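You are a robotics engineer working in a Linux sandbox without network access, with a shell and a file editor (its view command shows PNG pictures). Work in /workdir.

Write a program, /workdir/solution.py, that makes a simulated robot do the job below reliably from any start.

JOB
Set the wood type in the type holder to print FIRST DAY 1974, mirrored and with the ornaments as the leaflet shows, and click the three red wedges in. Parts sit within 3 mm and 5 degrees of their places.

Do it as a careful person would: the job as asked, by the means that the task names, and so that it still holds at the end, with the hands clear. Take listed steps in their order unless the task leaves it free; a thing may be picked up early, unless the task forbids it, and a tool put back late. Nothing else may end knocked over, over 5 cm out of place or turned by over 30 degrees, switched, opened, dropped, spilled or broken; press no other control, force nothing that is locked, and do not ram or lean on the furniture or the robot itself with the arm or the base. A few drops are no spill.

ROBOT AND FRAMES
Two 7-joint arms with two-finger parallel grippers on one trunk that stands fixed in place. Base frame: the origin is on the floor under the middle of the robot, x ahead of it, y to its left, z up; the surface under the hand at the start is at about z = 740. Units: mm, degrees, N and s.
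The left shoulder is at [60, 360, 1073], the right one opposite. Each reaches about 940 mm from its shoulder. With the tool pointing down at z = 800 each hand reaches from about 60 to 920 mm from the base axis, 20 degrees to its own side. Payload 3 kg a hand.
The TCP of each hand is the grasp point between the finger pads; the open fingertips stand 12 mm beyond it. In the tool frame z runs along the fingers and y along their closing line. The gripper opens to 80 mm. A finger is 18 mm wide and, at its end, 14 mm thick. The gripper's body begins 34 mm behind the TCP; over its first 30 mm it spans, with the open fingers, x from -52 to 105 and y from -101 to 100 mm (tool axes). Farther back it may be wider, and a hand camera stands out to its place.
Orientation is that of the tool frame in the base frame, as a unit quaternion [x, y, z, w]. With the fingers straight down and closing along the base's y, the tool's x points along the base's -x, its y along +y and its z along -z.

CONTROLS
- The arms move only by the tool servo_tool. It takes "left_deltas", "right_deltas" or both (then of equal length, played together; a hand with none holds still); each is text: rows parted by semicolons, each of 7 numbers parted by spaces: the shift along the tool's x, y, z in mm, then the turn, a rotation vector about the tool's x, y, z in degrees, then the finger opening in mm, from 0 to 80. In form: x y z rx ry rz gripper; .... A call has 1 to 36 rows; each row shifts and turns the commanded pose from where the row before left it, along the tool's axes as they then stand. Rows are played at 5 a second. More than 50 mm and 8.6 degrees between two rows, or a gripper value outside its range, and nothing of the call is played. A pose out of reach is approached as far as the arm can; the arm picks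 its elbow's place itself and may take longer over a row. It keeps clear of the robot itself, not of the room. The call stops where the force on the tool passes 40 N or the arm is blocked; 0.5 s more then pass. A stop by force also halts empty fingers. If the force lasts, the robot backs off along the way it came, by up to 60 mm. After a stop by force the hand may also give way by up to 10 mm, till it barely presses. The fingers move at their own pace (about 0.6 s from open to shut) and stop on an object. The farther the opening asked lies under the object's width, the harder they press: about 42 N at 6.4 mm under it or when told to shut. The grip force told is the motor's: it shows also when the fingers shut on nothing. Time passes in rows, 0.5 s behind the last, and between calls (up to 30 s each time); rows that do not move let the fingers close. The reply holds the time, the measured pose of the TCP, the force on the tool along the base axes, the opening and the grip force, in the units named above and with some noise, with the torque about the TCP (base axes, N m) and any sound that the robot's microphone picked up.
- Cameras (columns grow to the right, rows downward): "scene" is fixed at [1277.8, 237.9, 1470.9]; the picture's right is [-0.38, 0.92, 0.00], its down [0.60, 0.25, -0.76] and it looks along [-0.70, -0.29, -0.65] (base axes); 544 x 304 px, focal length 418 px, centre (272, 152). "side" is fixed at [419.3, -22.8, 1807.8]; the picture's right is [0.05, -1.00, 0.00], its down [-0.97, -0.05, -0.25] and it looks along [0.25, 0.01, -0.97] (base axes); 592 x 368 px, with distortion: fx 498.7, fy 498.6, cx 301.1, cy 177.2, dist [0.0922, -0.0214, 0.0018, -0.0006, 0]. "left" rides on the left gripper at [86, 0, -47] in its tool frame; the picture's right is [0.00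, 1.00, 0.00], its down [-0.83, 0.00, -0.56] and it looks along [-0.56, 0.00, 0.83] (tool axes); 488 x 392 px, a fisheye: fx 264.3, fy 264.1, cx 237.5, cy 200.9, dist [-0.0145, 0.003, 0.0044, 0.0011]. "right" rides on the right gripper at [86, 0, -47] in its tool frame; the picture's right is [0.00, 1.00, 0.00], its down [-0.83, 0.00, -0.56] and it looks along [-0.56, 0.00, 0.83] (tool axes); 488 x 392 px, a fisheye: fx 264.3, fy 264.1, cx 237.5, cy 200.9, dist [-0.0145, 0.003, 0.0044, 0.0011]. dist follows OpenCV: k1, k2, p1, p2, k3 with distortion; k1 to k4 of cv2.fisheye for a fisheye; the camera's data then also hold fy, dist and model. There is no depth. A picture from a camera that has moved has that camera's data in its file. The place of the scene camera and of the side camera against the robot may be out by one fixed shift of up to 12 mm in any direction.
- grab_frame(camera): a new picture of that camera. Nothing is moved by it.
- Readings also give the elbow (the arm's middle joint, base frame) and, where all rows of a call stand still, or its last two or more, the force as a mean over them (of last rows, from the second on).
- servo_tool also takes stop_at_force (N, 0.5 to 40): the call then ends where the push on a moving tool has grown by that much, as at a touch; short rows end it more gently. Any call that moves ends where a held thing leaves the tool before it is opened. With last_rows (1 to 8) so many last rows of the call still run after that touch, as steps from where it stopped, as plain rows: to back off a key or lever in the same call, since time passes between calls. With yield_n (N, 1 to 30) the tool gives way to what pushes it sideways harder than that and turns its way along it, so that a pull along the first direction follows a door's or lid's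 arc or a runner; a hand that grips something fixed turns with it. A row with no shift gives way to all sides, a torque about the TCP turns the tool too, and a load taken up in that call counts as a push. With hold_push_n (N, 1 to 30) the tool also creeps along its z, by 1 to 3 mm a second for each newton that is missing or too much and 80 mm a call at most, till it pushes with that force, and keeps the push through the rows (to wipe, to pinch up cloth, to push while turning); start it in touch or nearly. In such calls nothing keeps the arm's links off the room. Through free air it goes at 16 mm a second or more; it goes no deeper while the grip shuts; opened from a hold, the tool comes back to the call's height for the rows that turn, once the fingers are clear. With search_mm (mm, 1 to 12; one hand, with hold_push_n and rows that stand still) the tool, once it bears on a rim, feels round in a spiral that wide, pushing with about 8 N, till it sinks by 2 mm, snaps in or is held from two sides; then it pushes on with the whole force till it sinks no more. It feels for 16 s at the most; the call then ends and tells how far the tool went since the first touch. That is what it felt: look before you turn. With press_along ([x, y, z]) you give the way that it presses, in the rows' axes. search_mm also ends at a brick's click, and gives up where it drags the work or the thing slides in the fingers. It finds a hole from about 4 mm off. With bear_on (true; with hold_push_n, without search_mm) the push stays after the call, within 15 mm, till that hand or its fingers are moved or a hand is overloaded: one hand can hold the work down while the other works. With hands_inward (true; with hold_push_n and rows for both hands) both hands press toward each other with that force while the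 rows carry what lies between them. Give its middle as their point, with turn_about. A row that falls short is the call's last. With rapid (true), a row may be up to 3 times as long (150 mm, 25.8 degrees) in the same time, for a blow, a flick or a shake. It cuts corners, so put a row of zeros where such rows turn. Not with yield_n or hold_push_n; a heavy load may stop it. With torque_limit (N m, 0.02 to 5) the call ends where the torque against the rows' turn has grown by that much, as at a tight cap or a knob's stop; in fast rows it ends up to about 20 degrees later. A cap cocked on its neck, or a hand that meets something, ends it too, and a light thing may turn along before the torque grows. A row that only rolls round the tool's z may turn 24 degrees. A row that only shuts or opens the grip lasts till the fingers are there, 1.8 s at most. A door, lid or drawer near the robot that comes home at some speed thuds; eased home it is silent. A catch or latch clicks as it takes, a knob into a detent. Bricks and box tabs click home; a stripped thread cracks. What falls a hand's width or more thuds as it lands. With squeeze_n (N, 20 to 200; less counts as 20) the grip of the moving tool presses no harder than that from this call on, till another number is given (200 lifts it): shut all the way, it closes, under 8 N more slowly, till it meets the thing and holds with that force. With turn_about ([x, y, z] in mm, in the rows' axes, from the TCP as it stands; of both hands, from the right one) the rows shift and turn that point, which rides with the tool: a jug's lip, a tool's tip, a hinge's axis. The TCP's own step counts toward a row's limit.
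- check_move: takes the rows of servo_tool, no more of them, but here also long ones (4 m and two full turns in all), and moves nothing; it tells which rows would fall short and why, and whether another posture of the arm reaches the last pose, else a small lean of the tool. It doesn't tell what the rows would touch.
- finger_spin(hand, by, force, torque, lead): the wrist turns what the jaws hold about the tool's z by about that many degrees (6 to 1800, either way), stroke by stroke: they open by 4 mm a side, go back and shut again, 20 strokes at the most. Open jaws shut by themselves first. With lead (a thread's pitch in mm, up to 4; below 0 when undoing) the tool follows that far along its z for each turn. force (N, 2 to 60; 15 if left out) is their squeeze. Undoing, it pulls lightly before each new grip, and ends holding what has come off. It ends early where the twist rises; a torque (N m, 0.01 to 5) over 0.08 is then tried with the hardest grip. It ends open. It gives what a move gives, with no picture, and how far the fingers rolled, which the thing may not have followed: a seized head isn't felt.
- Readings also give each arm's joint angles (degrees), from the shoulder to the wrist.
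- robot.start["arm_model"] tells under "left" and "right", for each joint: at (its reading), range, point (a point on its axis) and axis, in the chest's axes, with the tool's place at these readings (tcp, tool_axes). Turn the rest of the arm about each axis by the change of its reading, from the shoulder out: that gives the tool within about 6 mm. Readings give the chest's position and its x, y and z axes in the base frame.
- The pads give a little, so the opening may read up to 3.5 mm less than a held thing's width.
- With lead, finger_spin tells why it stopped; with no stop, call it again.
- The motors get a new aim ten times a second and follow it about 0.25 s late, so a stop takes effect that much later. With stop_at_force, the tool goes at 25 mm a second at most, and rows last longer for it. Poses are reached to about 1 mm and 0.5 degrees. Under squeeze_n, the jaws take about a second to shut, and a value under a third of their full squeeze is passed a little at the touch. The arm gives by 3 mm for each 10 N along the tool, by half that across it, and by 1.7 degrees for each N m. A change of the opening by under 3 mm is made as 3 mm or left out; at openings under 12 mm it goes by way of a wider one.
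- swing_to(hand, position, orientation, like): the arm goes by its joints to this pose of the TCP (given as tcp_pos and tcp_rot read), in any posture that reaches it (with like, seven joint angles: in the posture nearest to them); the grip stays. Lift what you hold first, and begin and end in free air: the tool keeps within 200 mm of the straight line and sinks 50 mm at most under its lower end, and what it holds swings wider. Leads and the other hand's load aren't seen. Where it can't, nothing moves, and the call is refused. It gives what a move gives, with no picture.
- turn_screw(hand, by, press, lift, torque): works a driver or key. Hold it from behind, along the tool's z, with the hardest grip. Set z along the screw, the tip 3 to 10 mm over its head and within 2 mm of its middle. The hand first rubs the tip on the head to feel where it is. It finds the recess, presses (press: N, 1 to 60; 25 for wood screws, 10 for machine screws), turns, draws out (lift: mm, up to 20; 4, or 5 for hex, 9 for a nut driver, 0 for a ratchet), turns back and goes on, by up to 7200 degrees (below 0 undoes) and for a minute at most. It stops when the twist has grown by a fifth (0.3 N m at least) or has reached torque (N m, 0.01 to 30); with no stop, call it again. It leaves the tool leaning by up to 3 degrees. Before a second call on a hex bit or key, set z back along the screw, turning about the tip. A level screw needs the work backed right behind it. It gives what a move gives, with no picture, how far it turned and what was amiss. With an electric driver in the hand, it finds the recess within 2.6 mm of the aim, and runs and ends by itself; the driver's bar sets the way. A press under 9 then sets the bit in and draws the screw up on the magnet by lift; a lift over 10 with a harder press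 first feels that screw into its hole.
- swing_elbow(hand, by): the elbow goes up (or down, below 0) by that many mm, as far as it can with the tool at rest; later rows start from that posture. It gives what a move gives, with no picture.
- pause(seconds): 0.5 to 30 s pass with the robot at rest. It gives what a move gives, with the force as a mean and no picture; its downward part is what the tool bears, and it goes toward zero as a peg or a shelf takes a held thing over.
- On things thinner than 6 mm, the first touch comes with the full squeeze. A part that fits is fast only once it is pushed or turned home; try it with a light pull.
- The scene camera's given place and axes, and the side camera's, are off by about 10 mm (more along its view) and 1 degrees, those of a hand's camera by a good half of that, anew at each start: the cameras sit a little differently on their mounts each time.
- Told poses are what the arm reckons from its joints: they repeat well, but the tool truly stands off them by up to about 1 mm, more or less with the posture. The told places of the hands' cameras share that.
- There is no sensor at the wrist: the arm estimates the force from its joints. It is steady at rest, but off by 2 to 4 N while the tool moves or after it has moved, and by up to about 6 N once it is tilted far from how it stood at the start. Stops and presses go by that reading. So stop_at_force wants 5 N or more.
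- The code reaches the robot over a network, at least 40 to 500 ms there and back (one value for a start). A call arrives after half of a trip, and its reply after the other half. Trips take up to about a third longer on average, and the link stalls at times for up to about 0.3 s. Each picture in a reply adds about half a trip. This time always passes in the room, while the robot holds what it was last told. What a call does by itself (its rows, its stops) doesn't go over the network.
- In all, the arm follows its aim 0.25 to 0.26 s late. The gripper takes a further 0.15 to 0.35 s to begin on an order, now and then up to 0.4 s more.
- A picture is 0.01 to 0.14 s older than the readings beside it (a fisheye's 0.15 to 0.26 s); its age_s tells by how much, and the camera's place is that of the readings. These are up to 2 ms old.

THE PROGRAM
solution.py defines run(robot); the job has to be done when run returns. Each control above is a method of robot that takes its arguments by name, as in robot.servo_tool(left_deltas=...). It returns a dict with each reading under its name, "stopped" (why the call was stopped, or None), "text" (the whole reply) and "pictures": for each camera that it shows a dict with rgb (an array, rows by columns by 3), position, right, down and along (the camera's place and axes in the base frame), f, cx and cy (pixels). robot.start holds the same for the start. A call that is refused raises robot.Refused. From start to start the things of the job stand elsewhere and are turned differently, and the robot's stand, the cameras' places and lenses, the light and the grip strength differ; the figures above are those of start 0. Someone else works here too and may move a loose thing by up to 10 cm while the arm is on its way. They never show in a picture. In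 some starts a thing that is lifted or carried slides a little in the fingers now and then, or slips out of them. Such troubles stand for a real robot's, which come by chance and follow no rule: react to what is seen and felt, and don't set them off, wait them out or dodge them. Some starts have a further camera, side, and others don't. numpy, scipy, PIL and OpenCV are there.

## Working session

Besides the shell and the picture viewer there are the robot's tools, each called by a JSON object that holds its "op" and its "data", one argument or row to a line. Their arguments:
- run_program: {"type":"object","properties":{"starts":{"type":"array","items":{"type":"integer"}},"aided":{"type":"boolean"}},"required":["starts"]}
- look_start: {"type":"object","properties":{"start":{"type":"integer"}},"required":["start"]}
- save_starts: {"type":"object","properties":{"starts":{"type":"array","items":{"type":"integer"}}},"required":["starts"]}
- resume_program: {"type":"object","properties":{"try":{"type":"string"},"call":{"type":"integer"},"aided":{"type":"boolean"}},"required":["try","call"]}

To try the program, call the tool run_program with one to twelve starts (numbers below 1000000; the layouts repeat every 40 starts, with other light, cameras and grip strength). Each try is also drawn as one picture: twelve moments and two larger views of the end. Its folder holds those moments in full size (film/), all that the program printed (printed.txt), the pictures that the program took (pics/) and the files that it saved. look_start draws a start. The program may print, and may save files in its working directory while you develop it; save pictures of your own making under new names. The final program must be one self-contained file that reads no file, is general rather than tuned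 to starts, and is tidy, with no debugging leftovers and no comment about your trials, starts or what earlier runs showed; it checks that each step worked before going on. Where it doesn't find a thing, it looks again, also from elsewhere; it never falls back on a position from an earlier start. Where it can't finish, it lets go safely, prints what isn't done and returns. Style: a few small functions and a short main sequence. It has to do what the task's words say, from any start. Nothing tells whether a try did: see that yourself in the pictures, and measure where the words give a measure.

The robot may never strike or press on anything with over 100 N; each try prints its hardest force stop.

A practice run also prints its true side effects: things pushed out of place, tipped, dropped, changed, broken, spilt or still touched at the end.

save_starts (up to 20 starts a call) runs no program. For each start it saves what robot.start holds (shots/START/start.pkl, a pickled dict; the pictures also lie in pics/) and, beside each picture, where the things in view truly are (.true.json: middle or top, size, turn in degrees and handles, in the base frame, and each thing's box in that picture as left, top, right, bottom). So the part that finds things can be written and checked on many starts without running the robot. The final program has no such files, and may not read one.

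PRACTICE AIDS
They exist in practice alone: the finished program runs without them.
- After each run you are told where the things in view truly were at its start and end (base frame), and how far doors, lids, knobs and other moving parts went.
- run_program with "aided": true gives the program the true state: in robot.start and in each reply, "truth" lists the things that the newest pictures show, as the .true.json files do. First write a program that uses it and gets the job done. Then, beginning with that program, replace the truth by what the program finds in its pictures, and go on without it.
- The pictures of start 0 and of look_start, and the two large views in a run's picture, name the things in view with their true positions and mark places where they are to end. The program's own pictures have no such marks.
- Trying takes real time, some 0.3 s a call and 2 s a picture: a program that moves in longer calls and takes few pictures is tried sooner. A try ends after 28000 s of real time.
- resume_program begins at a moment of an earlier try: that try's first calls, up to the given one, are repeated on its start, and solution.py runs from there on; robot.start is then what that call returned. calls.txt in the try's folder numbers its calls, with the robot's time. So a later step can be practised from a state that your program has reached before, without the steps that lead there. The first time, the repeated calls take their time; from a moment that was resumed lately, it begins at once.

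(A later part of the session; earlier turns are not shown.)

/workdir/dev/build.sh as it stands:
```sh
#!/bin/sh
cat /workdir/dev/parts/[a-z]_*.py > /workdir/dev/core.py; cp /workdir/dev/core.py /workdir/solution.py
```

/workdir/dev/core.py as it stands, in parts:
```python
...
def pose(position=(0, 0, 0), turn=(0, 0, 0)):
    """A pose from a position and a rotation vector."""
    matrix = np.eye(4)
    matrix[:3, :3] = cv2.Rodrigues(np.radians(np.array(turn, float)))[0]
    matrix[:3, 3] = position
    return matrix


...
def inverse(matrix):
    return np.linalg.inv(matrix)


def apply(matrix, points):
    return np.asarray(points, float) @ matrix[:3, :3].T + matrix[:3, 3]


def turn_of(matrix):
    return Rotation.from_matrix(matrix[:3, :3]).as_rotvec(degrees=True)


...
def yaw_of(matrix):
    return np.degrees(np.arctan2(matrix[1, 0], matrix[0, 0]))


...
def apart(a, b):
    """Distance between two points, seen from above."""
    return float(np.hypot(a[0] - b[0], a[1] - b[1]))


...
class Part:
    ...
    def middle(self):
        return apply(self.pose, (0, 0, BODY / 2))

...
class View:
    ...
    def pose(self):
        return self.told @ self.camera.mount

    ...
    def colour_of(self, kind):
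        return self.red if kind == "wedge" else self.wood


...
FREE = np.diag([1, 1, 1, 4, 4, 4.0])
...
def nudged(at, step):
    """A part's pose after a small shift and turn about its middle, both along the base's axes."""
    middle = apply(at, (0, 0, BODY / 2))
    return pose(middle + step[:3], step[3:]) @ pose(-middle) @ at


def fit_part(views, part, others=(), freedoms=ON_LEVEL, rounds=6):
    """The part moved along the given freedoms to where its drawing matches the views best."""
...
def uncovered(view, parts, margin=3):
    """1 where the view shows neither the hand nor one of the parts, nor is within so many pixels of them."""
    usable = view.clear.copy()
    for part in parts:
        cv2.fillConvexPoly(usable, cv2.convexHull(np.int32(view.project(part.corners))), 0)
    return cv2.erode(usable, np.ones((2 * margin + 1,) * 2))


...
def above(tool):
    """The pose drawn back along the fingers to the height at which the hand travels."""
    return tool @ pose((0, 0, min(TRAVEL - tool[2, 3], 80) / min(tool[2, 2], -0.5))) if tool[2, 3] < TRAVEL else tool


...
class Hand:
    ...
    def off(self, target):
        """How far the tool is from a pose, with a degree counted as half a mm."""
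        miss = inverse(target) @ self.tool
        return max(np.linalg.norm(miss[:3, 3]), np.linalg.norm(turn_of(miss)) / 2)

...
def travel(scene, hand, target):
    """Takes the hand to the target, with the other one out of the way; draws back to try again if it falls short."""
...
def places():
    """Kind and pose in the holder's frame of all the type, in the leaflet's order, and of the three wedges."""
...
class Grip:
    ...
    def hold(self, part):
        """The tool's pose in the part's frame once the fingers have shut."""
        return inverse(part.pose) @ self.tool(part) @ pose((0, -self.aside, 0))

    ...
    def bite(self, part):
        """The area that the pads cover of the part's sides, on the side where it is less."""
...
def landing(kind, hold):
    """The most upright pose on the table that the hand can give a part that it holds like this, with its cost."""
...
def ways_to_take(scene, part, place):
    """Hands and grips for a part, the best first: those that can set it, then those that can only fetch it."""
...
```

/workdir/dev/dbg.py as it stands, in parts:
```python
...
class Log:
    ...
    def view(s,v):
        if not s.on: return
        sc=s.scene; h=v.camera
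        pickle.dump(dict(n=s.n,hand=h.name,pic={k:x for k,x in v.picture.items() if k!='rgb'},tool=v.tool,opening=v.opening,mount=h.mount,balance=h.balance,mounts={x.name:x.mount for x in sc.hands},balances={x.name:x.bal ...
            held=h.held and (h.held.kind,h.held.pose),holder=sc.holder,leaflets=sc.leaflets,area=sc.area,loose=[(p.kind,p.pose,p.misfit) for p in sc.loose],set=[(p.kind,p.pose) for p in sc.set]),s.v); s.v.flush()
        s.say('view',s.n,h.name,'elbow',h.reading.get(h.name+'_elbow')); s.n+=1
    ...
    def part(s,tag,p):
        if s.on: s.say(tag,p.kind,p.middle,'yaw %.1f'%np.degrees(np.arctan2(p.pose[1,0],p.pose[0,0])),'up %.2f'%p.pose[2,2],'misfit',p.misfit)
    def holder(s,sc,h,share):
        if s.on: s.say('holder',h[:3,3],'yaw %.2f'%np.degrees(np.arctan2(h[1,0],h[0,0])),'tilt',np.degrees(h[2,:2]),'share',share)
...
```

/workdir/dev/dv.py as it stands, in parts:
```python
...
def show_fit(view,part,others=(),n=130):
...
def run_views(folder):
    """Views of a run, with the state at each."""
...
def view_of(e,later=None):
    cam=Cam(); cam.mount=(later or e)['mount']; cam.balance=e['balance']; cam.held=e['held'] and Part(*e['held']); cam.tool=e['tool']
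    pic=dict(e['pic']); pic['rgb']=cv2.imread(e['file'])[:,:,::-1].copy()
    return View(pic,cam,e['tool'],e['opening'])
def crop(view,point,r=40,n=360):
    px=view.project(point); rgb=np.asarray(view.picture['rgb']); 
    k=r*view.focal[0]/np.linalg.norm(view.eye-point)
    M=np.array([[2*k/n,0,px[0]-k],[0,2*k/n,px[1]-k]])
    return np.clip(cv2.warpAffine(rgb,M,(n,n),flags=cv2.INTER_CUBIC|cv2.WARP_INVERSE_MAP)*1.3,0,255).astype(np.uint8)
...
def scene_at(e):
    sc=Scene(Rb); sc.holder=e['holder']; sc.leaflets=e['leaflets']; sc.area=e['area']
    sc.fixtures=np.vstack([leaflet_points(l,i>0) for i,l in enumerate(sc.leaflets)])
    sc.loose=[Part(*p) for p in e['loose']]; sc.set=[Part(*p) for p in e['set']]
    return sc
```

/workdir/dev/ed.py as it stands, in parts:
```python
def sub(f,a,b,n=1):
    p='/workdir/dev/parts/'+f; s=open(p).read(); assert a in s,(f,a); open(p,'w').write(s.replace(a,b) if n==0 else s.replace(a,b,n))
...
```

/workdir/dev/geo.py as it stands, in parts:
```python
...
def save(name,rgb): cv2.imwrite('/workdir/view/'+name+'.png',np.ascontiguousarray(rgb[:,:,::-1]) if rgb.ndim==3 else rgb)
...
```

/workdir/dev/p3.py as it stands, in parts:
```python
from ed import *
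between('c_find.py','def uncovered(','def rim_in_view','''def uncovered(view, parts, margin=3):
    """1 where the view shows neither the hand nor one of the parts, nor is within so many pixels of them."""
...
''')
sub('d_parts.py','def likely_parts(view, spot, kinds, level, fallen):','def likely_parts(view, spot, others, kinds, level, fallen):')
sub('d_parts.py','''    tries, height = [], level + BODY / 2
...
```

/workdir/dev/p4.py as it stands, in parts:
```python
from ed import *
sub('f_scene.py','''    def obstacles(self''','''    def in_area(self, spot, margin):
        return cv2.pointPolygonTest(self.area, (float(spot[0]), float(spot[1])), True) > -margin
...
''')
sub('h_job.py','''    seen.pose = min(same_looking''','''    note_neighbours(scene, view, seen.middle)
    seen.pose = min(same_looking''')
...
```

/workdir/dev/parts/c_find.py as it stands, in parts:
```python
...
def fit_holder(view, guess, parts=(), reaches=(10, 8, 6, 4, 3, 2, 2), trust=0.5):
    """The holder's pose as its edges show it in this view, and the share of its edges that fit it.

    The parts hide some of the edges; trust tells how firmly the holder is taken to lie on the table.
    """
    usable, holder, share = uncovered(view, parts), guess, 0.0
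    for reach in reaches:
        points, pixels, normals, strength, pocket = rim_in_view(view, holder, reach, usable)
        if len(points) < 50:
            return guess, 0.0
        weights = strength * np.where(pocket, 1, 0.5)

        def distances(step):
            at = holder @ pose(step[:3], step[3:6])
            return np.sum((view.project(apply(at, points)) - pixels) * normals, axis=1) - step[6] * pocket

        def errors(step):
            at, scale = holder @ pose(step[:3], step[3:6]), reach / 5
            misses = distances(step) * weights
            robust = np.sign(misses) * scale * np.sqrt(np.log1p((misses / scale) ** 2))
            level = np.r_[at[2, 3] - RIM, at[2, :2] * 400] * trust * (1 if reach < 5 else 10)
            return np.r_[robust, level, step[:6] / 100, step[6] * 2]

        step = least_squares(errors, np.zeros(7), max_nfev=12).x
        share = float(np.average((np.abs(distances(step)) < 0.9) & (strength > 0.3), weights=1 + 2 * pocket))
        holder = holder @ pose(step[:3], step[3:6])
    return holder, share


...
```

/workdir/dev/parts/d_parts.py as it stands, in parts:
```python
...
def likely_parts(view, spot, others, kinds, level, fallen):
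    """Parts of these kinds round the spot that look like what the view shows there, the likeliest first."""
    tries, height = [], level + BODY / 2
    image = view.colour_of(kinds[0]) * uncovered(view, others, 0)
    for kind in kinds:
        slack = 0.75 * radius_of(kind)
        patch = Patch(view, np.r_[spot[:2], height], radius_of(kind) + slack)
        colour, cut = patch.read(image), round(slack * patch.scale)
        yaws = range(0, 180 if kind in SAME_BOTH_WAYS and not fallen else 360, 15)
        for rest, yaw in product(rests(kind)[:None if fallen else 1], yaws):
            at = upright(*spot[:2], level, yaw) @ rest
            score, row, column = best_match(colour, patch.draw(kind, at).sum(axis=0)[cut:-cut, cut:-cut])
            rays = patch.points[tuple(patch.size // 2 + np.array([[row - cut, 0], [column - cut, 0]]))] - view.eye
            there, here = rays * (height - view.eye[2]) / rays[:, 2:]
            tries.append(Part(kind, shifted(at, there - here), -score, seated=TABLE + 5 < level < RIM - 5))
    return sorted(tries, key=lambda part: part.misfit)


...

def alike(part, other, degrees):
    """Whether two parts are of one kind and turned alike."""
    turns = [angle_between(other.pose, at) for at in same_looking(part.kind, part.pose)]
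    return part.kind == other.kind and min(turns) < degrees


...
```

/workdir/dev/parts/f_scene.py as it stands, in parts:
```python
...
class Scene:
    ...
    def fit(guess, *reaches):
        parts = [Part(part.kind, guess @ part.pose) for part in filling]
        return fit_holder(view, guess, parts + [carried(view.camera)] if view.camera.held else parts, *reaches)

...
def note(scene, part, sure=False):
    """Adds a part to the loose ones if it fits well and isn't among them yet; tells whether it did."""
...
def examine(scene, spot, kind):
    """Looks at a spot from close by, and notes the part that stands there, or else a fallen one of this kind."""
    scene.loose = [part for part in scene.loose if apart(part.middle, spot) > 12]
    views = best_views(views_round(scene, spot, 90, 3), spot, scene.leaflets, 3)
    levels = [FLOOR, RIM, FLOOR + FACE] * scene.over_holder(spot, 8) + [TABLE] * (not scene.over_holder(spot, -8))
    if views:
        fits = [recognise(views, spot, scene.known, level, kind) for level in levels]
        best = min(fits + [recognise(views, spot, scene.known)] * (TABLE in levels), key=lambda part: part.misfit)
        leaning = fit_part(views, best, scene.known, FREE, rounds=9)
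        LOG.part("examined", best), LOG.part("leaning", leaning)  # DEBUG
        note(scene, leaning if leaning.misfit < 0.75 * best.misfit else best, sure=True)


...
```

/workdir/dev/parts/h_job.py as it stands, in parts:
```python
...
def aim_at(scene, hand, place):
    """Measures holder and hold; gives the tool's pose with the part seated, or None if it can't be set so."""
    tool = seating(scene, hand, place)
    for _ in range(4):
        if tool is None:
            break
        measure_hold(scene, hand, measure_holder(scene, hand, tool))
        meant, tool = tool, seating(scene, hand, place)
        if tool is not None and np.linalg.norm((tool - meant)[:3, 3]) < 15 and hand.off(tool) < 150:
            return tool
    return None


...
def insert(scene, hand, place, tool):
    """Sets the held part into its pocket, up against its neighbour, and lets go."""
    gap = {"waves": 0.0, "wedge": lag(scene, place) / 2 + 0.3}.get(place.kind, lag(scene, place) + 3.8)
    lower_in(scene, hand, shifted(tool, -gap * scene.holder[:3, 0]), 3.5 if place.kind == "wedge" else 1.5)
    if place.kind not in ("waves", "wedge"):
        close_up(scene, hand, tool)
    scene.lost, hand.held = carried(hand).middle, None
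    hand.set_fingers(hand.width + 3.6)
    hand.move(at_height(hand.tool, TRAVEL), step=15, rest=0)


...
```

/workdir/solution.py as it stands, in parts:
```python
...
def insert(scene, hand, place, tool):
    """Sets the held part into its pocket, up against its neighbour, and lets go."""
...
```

```bash
cd /workdir/dev; cp -r parts parts_030; cat > e1.py <<'EOF'
from ed import *
sub('c_find.py','if len(points) < 50:','if len(points) < 30:')
sub('h_job.py',"""        if tool is not None and np.linalg.norm((tool - meant)[:3, 3]) < 15 and hand.off(tool) < 150:
            return tool
""","""        if tool is not None and np.linalg.norm((tool - meant)[:3, 3]) < 15:
            return tool
""")
sub('h_job.py',"""    gap = {"waves": 0.0,""","""    if hand.off(tool) > 130:
        travel(scene, hand, above(tool))
    gap = {"waves": 0.0,""")
EOF
python e1.py; sh build.sh
cat > t70.py <<'EOF'
from dv import *
def sh(t,p): print(t,p.kind,p.middle,'%.0f up %.2f %.2f'%(yaw_of(p.pose),p.pose[2,2],p.misfit),turn_of(p.pose), 'level %.1f'%p.level)
L=run_views('/workdir/runs/030_start39'); vs=[view_of(e) for e in L[33:37]]; sc=scene_at(L[36])
F=[p for p in sc.loose if p.kind=='F'][0]; F.seated=True; sh('F',F)
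print(sc.holder[:3,3],yaw_of(sc.holder), apply(inverse(sc.holder),F.middle))
res=[]
t=time.time()
for ax in range(3):
  for a in (-60,-30,30,60):
    if abs(F.pose[2,ax])>0.7: continue
    at=nudged(F.pose,np.r_[0,0,2,F.pose[:3,ax]*a])
    p=fit_part(vs[:3],Part('F',at,seated=True),[],FREE,rounds=12); sh('%d %d'%(ax,a),p); res.append(p)
print(time.time()-t)
res.sort(key=lambda p:p.misfit)
ims=[np.hstack([show_fit(v,p,[],180) for v in vs]) for p in res[:2]]
save('a',np.vstack(ims+[np.hstack([crop(v,F.middle,35,180) for v in vs])]))
EOF
python t70.py
```

```text
F F [686.84  69.72 760.3 ] -175 up 0.00 0.17 [  -5.57  124.66 -124.66] level 750.0
[723.61  60.86 761.96] -91.11325046048493 [ -8.14 -36.94  -1.61]
0 -60 F [687.    68.2  761.83] -169 up -0.86 0.18 [-15.09 168.59 -45.75] level 745.4
0 -30 F [686.99  70.69 761.28] -171 up -0.56 0.21 [-10.57 153.88 -81.21] level 745.4
0 30 F [687.54  69.27 760.66] -172 up 0.13 0.17 [   0.54  111.57 -126.5 ] level 748.3
0 60 F [687.32  68.13 761.21] -170 up 0.42 0.20 [  -0.92   91.32 -141.75] level 747.0
2 -60 F [687.91  69.25 760.35] 178 up 0.00 0.19 [ 57.71 -83.4   82.11] level 750.8
2 -30 F [686.25  69.42 759.5 ] 176 up 0.00 0.20 [ 40.79 -98.97  96.27] level 747.8
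2 30 F [688.31  69.38 761.26] 176 up -0.00 0.05 [  42.92  103.04 -105.01] level 749.2
2 60 F [688.31  69.37 761.19] 177 up 0.01 0.05 [  42.8   102.42 -105.4 ] level 749.1
8.922211408615112
```

View /workdir/view/a.png

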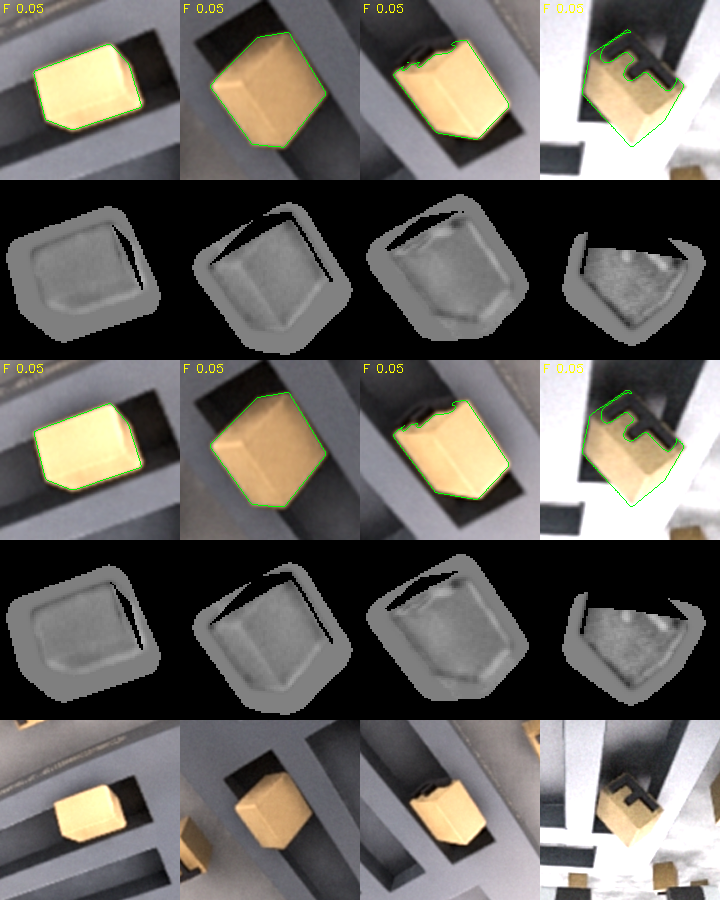

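```bash
cd /workdir/dev; cat > e2.py <<'EOF'
from ed import *
sub('d_parts.py',"""    image = view.colour_of(kinds[0]) * uncovered(view, others, 0)
""","""    image = view.colour_of(kinds[0]) * uncovered(view, [part for part in others if part.middle[2] + 5 > level], 0)
""")
sub('d_parts.py',"""def alike(part""",'''def leaning(views, part, others):
    """The part as it fits the views best if it may lean any way."""
    turns = [sign * 35 * axis for axis in part.pose[:3, :3].T if abs(axis[2]) < 0.7 for sign in (1, -1)]
    starts = [part.pose] + [nudged(part.pose, np.r_[0, 0, 2, turn]) for turn in turns if part.misfit > 0.12]
    fits = [fit_part(views, Part(part.kind, at, seated=part.seated), others, FREE, rounds=9) for at in starts]
    best = min(fits, key=lambda fit: fit.misfit)
    return best if best.misfit < 0.75 * part.misfit else part


def alike(part''')
sub('f_scene.py',"""        leaning = fit_part(views, best, scene.known, FREE, rounds=9)
        LOG.part("examined", best), LOG.part("leaning", leaning)  # DEBUG
        note(scene, leaning if leaning.misfit < 0.75 * best.misfit else best, sure=True)
""","""        LOG.part("examined", best)  # DEBUG
        note(scene, leaning(views, best, scene.known), sure=True)
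""")
EOF
python e2.py; sh build.sh
cat > t71.py <<'EOF'
from dv import *
def sh(t,p): print(t,p.kind,p.middle,'%.0f up %.2f %.2f'%(yaw_of(p.pose),p.pose[2,2],p.misfit),turn_of(p.pose), 'level %.1f'%p.level)
def ex(run,a,b,spot,kind):
    L=run_views('/workdir/runs/'+run); vs=[view_of(e) for e in L[a:b]]; sc=scene_at(L[a])
    sc.loose=[p for p in sc.loose if apart(p.middle,spot)>12]
    t=time.time()
    C.views_round=lambda *a: vs
    C.examine(sc,np.array(spot,float),kind)
    sh('last',sc.loose[-1]); print(time.time()-t)
    return sc,L
sc,L=ex('030_start39',33,36,(687,69,762),'F')
p=sc.loose[-1]
for n,(c,h,g) in zip(range(4),ways_to_take(sc,p,places()[0])): print(c,h.name,g,g.bite(p),landing('F',g.hold(p))[0])
ex('030_start13',60,63,(477,145,783),'Y')
EOF
python t71.py
```

```text
last F [688.3   69.37 761.22] 176 up 0.00 0.05 [  42.92  102.76 -105.34] level 749.2
25.722169399261475
34.4519079051015 left Grip(heading=270, pitch=0, roll=0, depth=7.5, ahead=0, aside=0.0) 56.43123029196948 30.0
34.47920620584023 right Grip(heading=270, pitch=0, roll=0, depth=7.5, ahead=0, aside=0.0) 56.43123029196948 30.0
35.19832987413874 left Grip(heading=270, pitch=0, roll=0, depth=5, ahead=0, aside=0.0) 24.99502226032918 30.0
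35.2225174372736 right Grip(heading=270, pitch=0, roll=0, depth=5, ahead=0, aside=0.0) 24.99502226032918 30.0
last Y [475.81 145.06 784.08] -170 up 1.00 0.09 [   0.5     2.22 -170.39] level 773.6
23.292149305343628
```

```bash
cd /workdir/dev; cat > final.sh <<'EOF'
#!/bin/sh
cat /workdir/dev/parts/[a-z]_*.py | grep -v '# DEBUG$' > /workdir/solution.py
python -m pyflakes /workdir/solution.py 2>/dev/null; grep -n 'LOG\|DEBUG' /workdir/solution.py; awk 'length>120{print FILENAME":"FNR": "length}' /workdir/solution.py; wc -l /workdir/solution.py
EOF
sh final.sh; python -c "import sys; sys.path.insert(0,'/workdir'); import solution"
```

```text
/workdir/solution.py:39: 122
/workdir/solution.py:442: 125
/workdir/solution.py:456: 123
/workdir/solution.py:568: 123
/workdir/solution.py:572: 126
/workdir/solution.py:864: 125
/workdir/solution.py:1069: 123
/workdir/solution.py:1194: 121
1659 /workdir/solution.py
```

{"op": "run_program", "data": {
  "starts": [41,42]
}}

```text
start 41: the program ran to its end; ended at 863 s after 458 calls; force stops 0; side effects: none; picture: runs/031_start41/film.png
truly, at the start (base frame, mm): type holder middle [700.0, 197.0, 751.0], turned -87.0 degrees; letter f type middle [755.0, -168.0, 752.0], turned -43.0 degrees; letter i type middle [773.0, 57.0, 752.0], turned 146.0 degrees; letter r type middle [654.0, 423.0, 752.0], turned 159.0 degrees; letter s type middle [625.0, 17.0, 752.0], turned -169.0 degrees; letter t type middle [807.0, 351.0, 752.0], turned 87.0 degrees; letter d type middle [571.0, 251.0, 752.0], turned 134.0 degrees; letter a type middle [608.0, 231.0, 752.0], turned -174.0 degrees; letter y type middle [734.0, 400.0, 752.0], turned -154.0 degrees; post horn type middle [505.0, 155.0, 752.0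], turned 30.0 degrees; star type middle [576.0, 420.0, 752.0], turned -87.0 degrees; figure one type middle [587.0, 36.0, 752.0], turned 140.0 degrees; figure nine type middle [764.0, 538.0, 752.0], turned -38.0 degrees; figure seven type middle [768.0, 350.0, 752.0], turned -56.0 degrees; figure four type middle [513.0, 273.0, 752.0], turned 65.0 degrees; star type middle [564.0, 299.0, 752.0], turned 96.0 degrees
truly, at the end (base frame, mm): type holder middle [700.0, 197.0, 751.0], turned -87.0 degrees; letter f type middle [738.0, 141.0, 762.0], turned -87.0 degrees; letter i type middle [737.0, 152.0, 762.0], turned 93.0 degrees; letter r type middle [736.0, 165.0, 762.0], turned -87.0 degrees; letter s type middle [735.0, 179.0, 762.0], turned 93.0 degrees; letter t type middle [735.0, 195.0, 762.0], turned -87.0 degrees; letter d type middle [705.0, 133.0, 762.0], turned -87.0 degrees; letter a type middle [704.0, 149.0, 762.0], turned -87.0 degrees; letter y type middle [703.0, 167.0, 762.0], turned -87.0 degrees; post horn type middle [701.0, 192.0, 762.0], turned -86.0 degrees; star type middle [671.0, 128.0, 762.0], turned -87.0 degrees; figure one type middle [670.0, 142.0, 762.0], turned -87.0 degrees; figure nine type middle [669.0, 155.0, 762.0], turned -87.0 degrees; figure seven type middle [668.0, 169.0, 762.0], turned -87.0 degrees; figure four type middle [667.0, 184.0, 762.0], turned -87.0 degrees; star type middle [667.0, 200.0, 762.0], turned 94.0 degrees
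While setting the F: the F isn't as it was seen before.
The type is set and the three wedges have clicked in.

start 42: the program ran to its end; ended at 1052 s after 476 calls; force stops 0; side effects: none; picture: runs/031_start42/film.png
truly, at the start (base frame, mm): type holder middle [708.0, 35.0, 751.0], turned 176.0 degrees; letter f type middle [699.0, 144.0, 752.0], turned 157.0 degrees; letter i type middle [762.0, -117.0, 752.0], turned -67.0 degrees; letter r type middle [834.0, 358.0, 752.0], turned 29.0 degrees; letter s type middle [506.0, 72.0, 752.0], turned 106.0 degrees; letter t type middle [524.0, 135.0, 752.0], turned 1.0 degrees; letter d type middle [747.0, -260.0, 752.0], turned 105.0 degrees; letter a type middle [778.0, 172.0, 752.0], turned -144.0 degrees; letter y type middle [898.0, 292.0, 752.0], turned 46.0 degrees; post horn type middle [736.0, -177.0, 752.0], turned 45.0 degrees; star type middle [633.0, 376.0, 752.0], turned -47.0 degrees; figure one type middle [623.0, -146.0, 752.0], turned 47.0 degrees; figure nine type middle [526.0, 336.0, 752.0], turned -130.0 degrees; figure seven type middle [584.0, -120.0, 752.0], turned 154.0 degrees; figure four type middle [738.0, 318.0, 752.0], turned 87.0 degrees; star type middle [697.0, 225.0, 752.0], turned 30.0 degrees
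truly, at the end (base frame, mm): type holder middle [708.0, 35.0, 751.0], turned 176.0 degrees; letter f type middle [647.0, 5.0, 762.0], turned 176.0 degrees; letter i type middle [659.0, 4.0, 762.0], turned 176.0 degrees; letter r type middle [672.0, 4.0, 762.0], turned 176.0 degrees; letter s type middle [687.0, 2.0, 762.0], turned 176.0 degrees; letter t type middle [702.0, 2.0, 762.0], turned 176.0 degrees; letter d type middle [644.0, 39.0, 762.0], turned 176.0 degrees; letter a type middle [662.0, 38.0, 762.0], turned 176.0 degrees; letter y type middle [678.0, 36.0, 762.0], turned 176.0 degrees; post horn type middle [703.0, 35.0, 762.0], turned 176.0 degrees; star type middle [715.0, 68.0, 762.0], turned -4.0 degrees; figure one type middle [657.0, 72.0, 762.0], turned 176.0 degrees; figure nine type middle [670.0, 70.0, 762.0], turned 176.0 degrees; figure seven type middle [684.0, 70.0, 762.0], turned 176.0 degrees; figure four type middle [699.0, 69.0, 762.0], turned 176.0 degrees; star type middle [644.0, 73.0, 762.0], turned -4.0 degrees
While setting the Y: the part's face can't be read from there.
While setting the wedge: the part doesn't go into its pocket.
The type is set and the three wedges have clicked in.
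```

View /workdir/runs/031_start42/film.png

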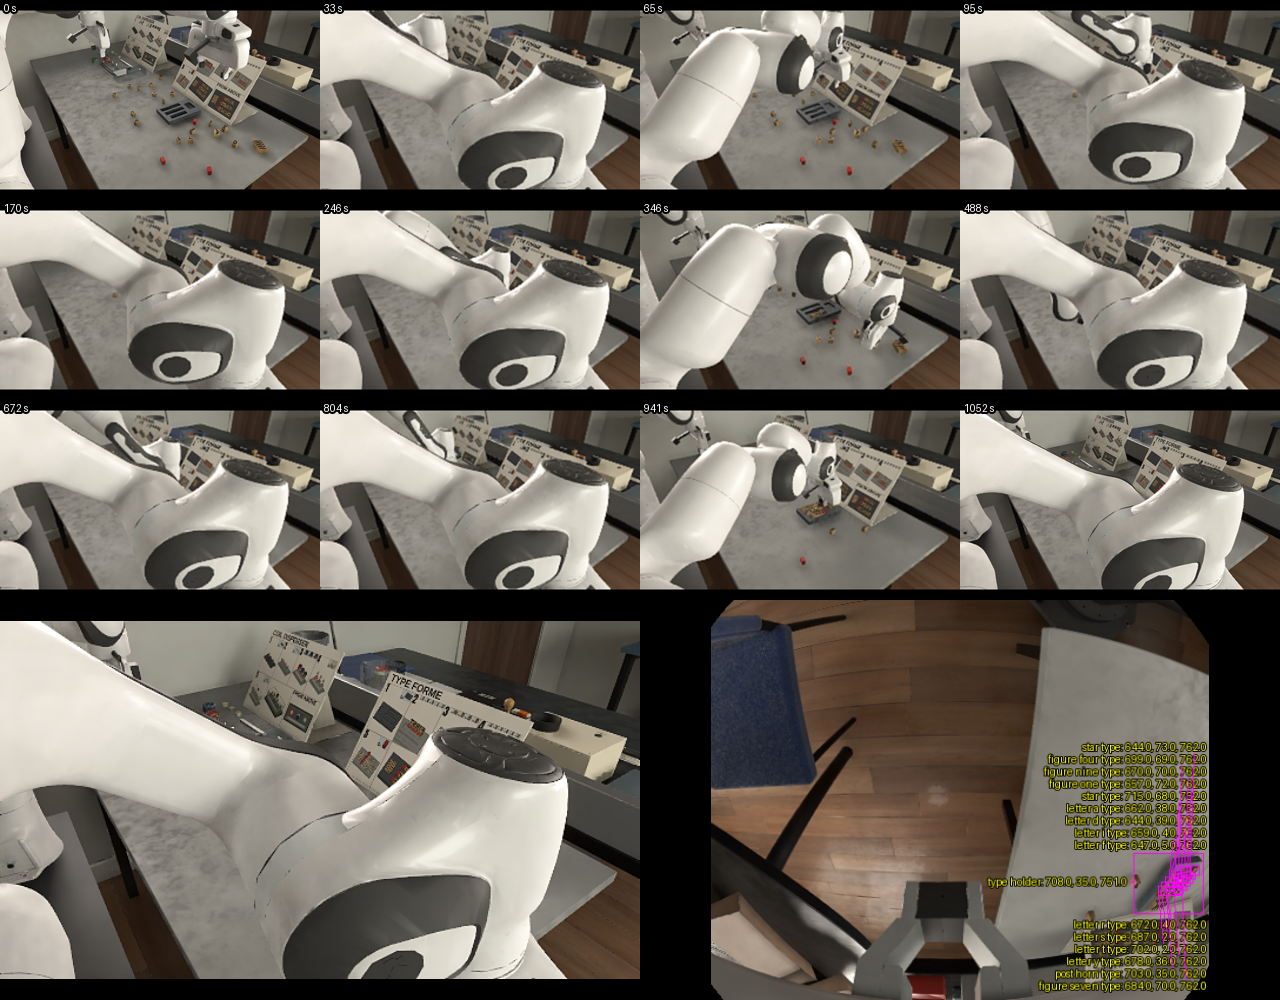

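```bash
cd /workdir/runs/031_start42; ls; ls film; ls pics | tail -5; tail -40 calls.txt | cut -c1-220
```

```text
calls.txt
film
film.png
pics
printed.txt
solution.py
00_0s.png
01_33s.png
02_65s.png
03_95s.png
04_170s.png
05_246s.png
06_346s.png
07_488s.png
08_672s.png
09_804s.png
10_941s.png
11_1052s.png
524_left.png
526_left.json
526_left.png
529_left.json
529_left.png
437 966.6 s servo_tool
438 968.3 s servo_tool
439 968.7 s grab_frame
440 971.2 s servo_tool
441 972.7 s servo_tool
442 974.5 s servo_tool
443 980.1 s servo_tool
444 981.4 s servo_tool
445 986.0 s servo_tool
446 986.4 s check_move
447 990.8 s servo_tool
448 991.2 s grab_frame
449 993.7 s servo_tool
450 995.4 s servo_tool
451 997.5 s servo_tool
452 998.9 s servo_tool
453 1003.0 s servo_tool
454 1003.5 s grab_frame
455 1005.8 s servo_tool
456 1007.7 s servo_tool
457 1009.5 s servo_tool
458 1012.8 s servo_tool
459 1014.2 s servo_tool
460 1015.5 s servo_tool
461 1017.2 s servo_tool
462 1017.5 s grab_frame
463 1020.2 s servo_tool
464 1021.7 s servo_tool
465 1023.5 s servo_tool
466 1029.0 s servo_tool
467 1030.2 s servo_tool
468 1033.0 s servo_tool
469 1033.4 s grab_frame
470 1037.4 s servo_tool
471 1037.8 s grab_frame
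472 1042.3 s servo_tool
473 1042.8 s grab_frame
474 1046.9 s servo_tool
475 1047.2 s grab_frame
476 1052.2 s servo_tool
```

```bash
cd /workdir/dev; cat > ends.py <<'EOF'
import sys,glob,os,cv2,numpy as np,json
ims=[]
for d in sorted(sum([glob.glob('/workdir/runs/%s_*'%a) for a in sys.argv[1:]],[])):
    pics=sorted(glob.glob(d+'/pics/*.png'),key=lambda p:int(os.path.basename(p).split('_')[0]))
    pics=[p for p in pics if p.endswith(('left.png','right.png'))]
    im=cv2.imread(pics[-2]); 
    im=cv2.resize(im[40:300,100:390],None,fx=1.45,fy=1.45,interpolation=cv2.INTER_CUBIC)
    cv2.putText(im,os.path.basename(d),(4,14),0,.5,(0,255,255),1); ims.append(im)
n=3 if len(ims)>4 else 2
while len(ims)%n: ims.append(ims[0]*0)
cv2.imwrite('/workdir/view/ends.png',np.vstack([np.hstack(ims[i:i+n]) for i in range(0,len(ims),n)]))
EOF
python ends.py 031
```

```text
(no output)
```

View /workdir/view/ends.png

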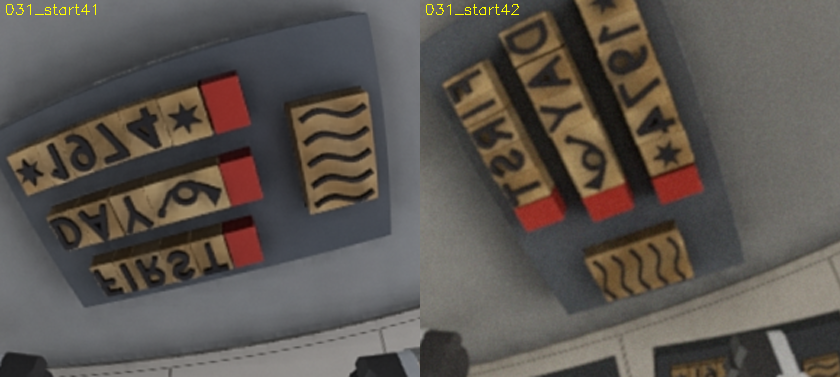

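```bash
cd /workdir/runs/031_start42; grep grab calls.txt | tail -22 | tr '\n' ';'; echo; ls pics/*.png | xargs -n1 basename | sort -n | tail -22 | tr '\n' ' '; cd /workdir/dev; python - <<'EOF'
import glob,os,cv2,numpy as np
d='/workdir/runs/031_start42'
pics=sorted(glob.glob(d+'/pics/*.png'),key=lambda p:int(os.path.basename(p).split('_')[0]))[-20:-4]
ims=[]
for p in pics:
    im=cv2.imread(p)[60:330,90:400].copy(); cv2.putText(im,os.path.basename(p),(4,14),0,.5,(0,255,255),1); ims.append(im)
cv2.imwrite('/workdir/view/a.png',np.vstack([np.hstack(ims[i:i+4]) for i in range(0,16,4)]))
EOF
```

```text
344 777.9 s grab_frame;353 795.6 s grab_frame;356 800.4 s grab_frame;362 814.0 s grab_frame;371 832.3 s grab_frame;375 842.1 s grab_frame;381 855.9 s grab_frame;388 869.2 s grab_frame;391 875.2 s grab_frame;397 886.5 s grab_frame;404 903.4 s grab_frame;412 920.7 s grab_frame;418 933.1 s grab_frame;428 949.8 s grab_frame;439 968.7 s grab_frame;448 991.2 s grab_frame;454 1003.5 s grab_frame;462 1017.5 s grab_frame;469 1033.4 s grab_frame;471 1037.8 s grab_frame;473 1042.8 s grab_frame;475 1047.2 s grab_frame;
392_left.png 401_left.png 404_left.png 411_left.png 420_left.png 424_right.png 431_right.png 438_right.png 441_right.png 447_right.png 455_right.png 463_right.png 469_right.png 480_right.png 491_right.png 500_left.png 507_left.png 515_left.png 522_left.png 524_left.png 526_left.png 529_left.png 
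```

View /workdir/view/a.png

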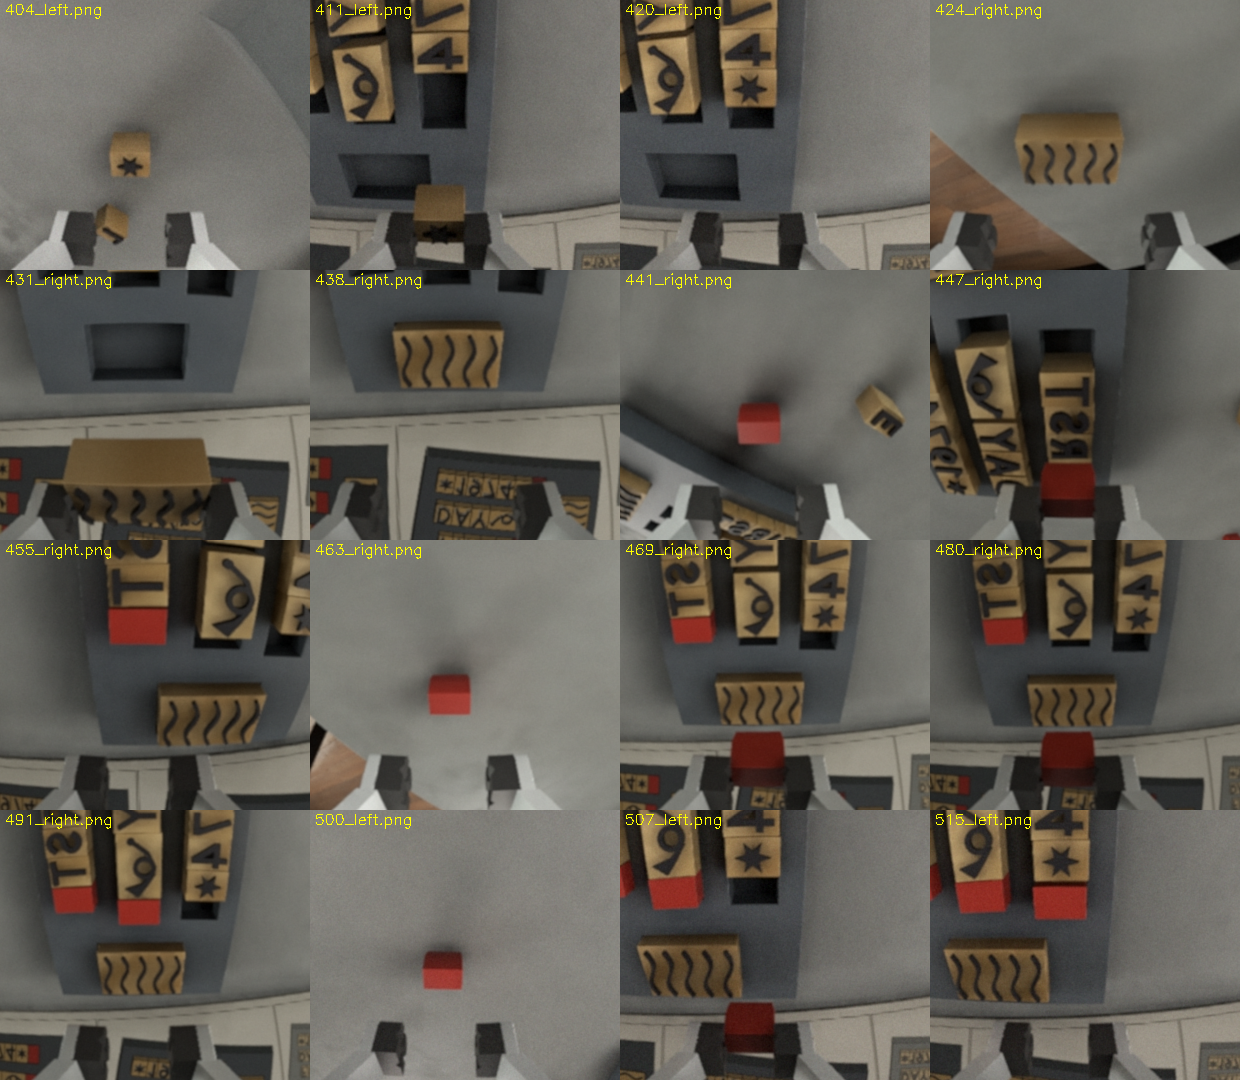

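```bash
cd /workdir/dev; sh build.sh
```

```text
(no output)
```

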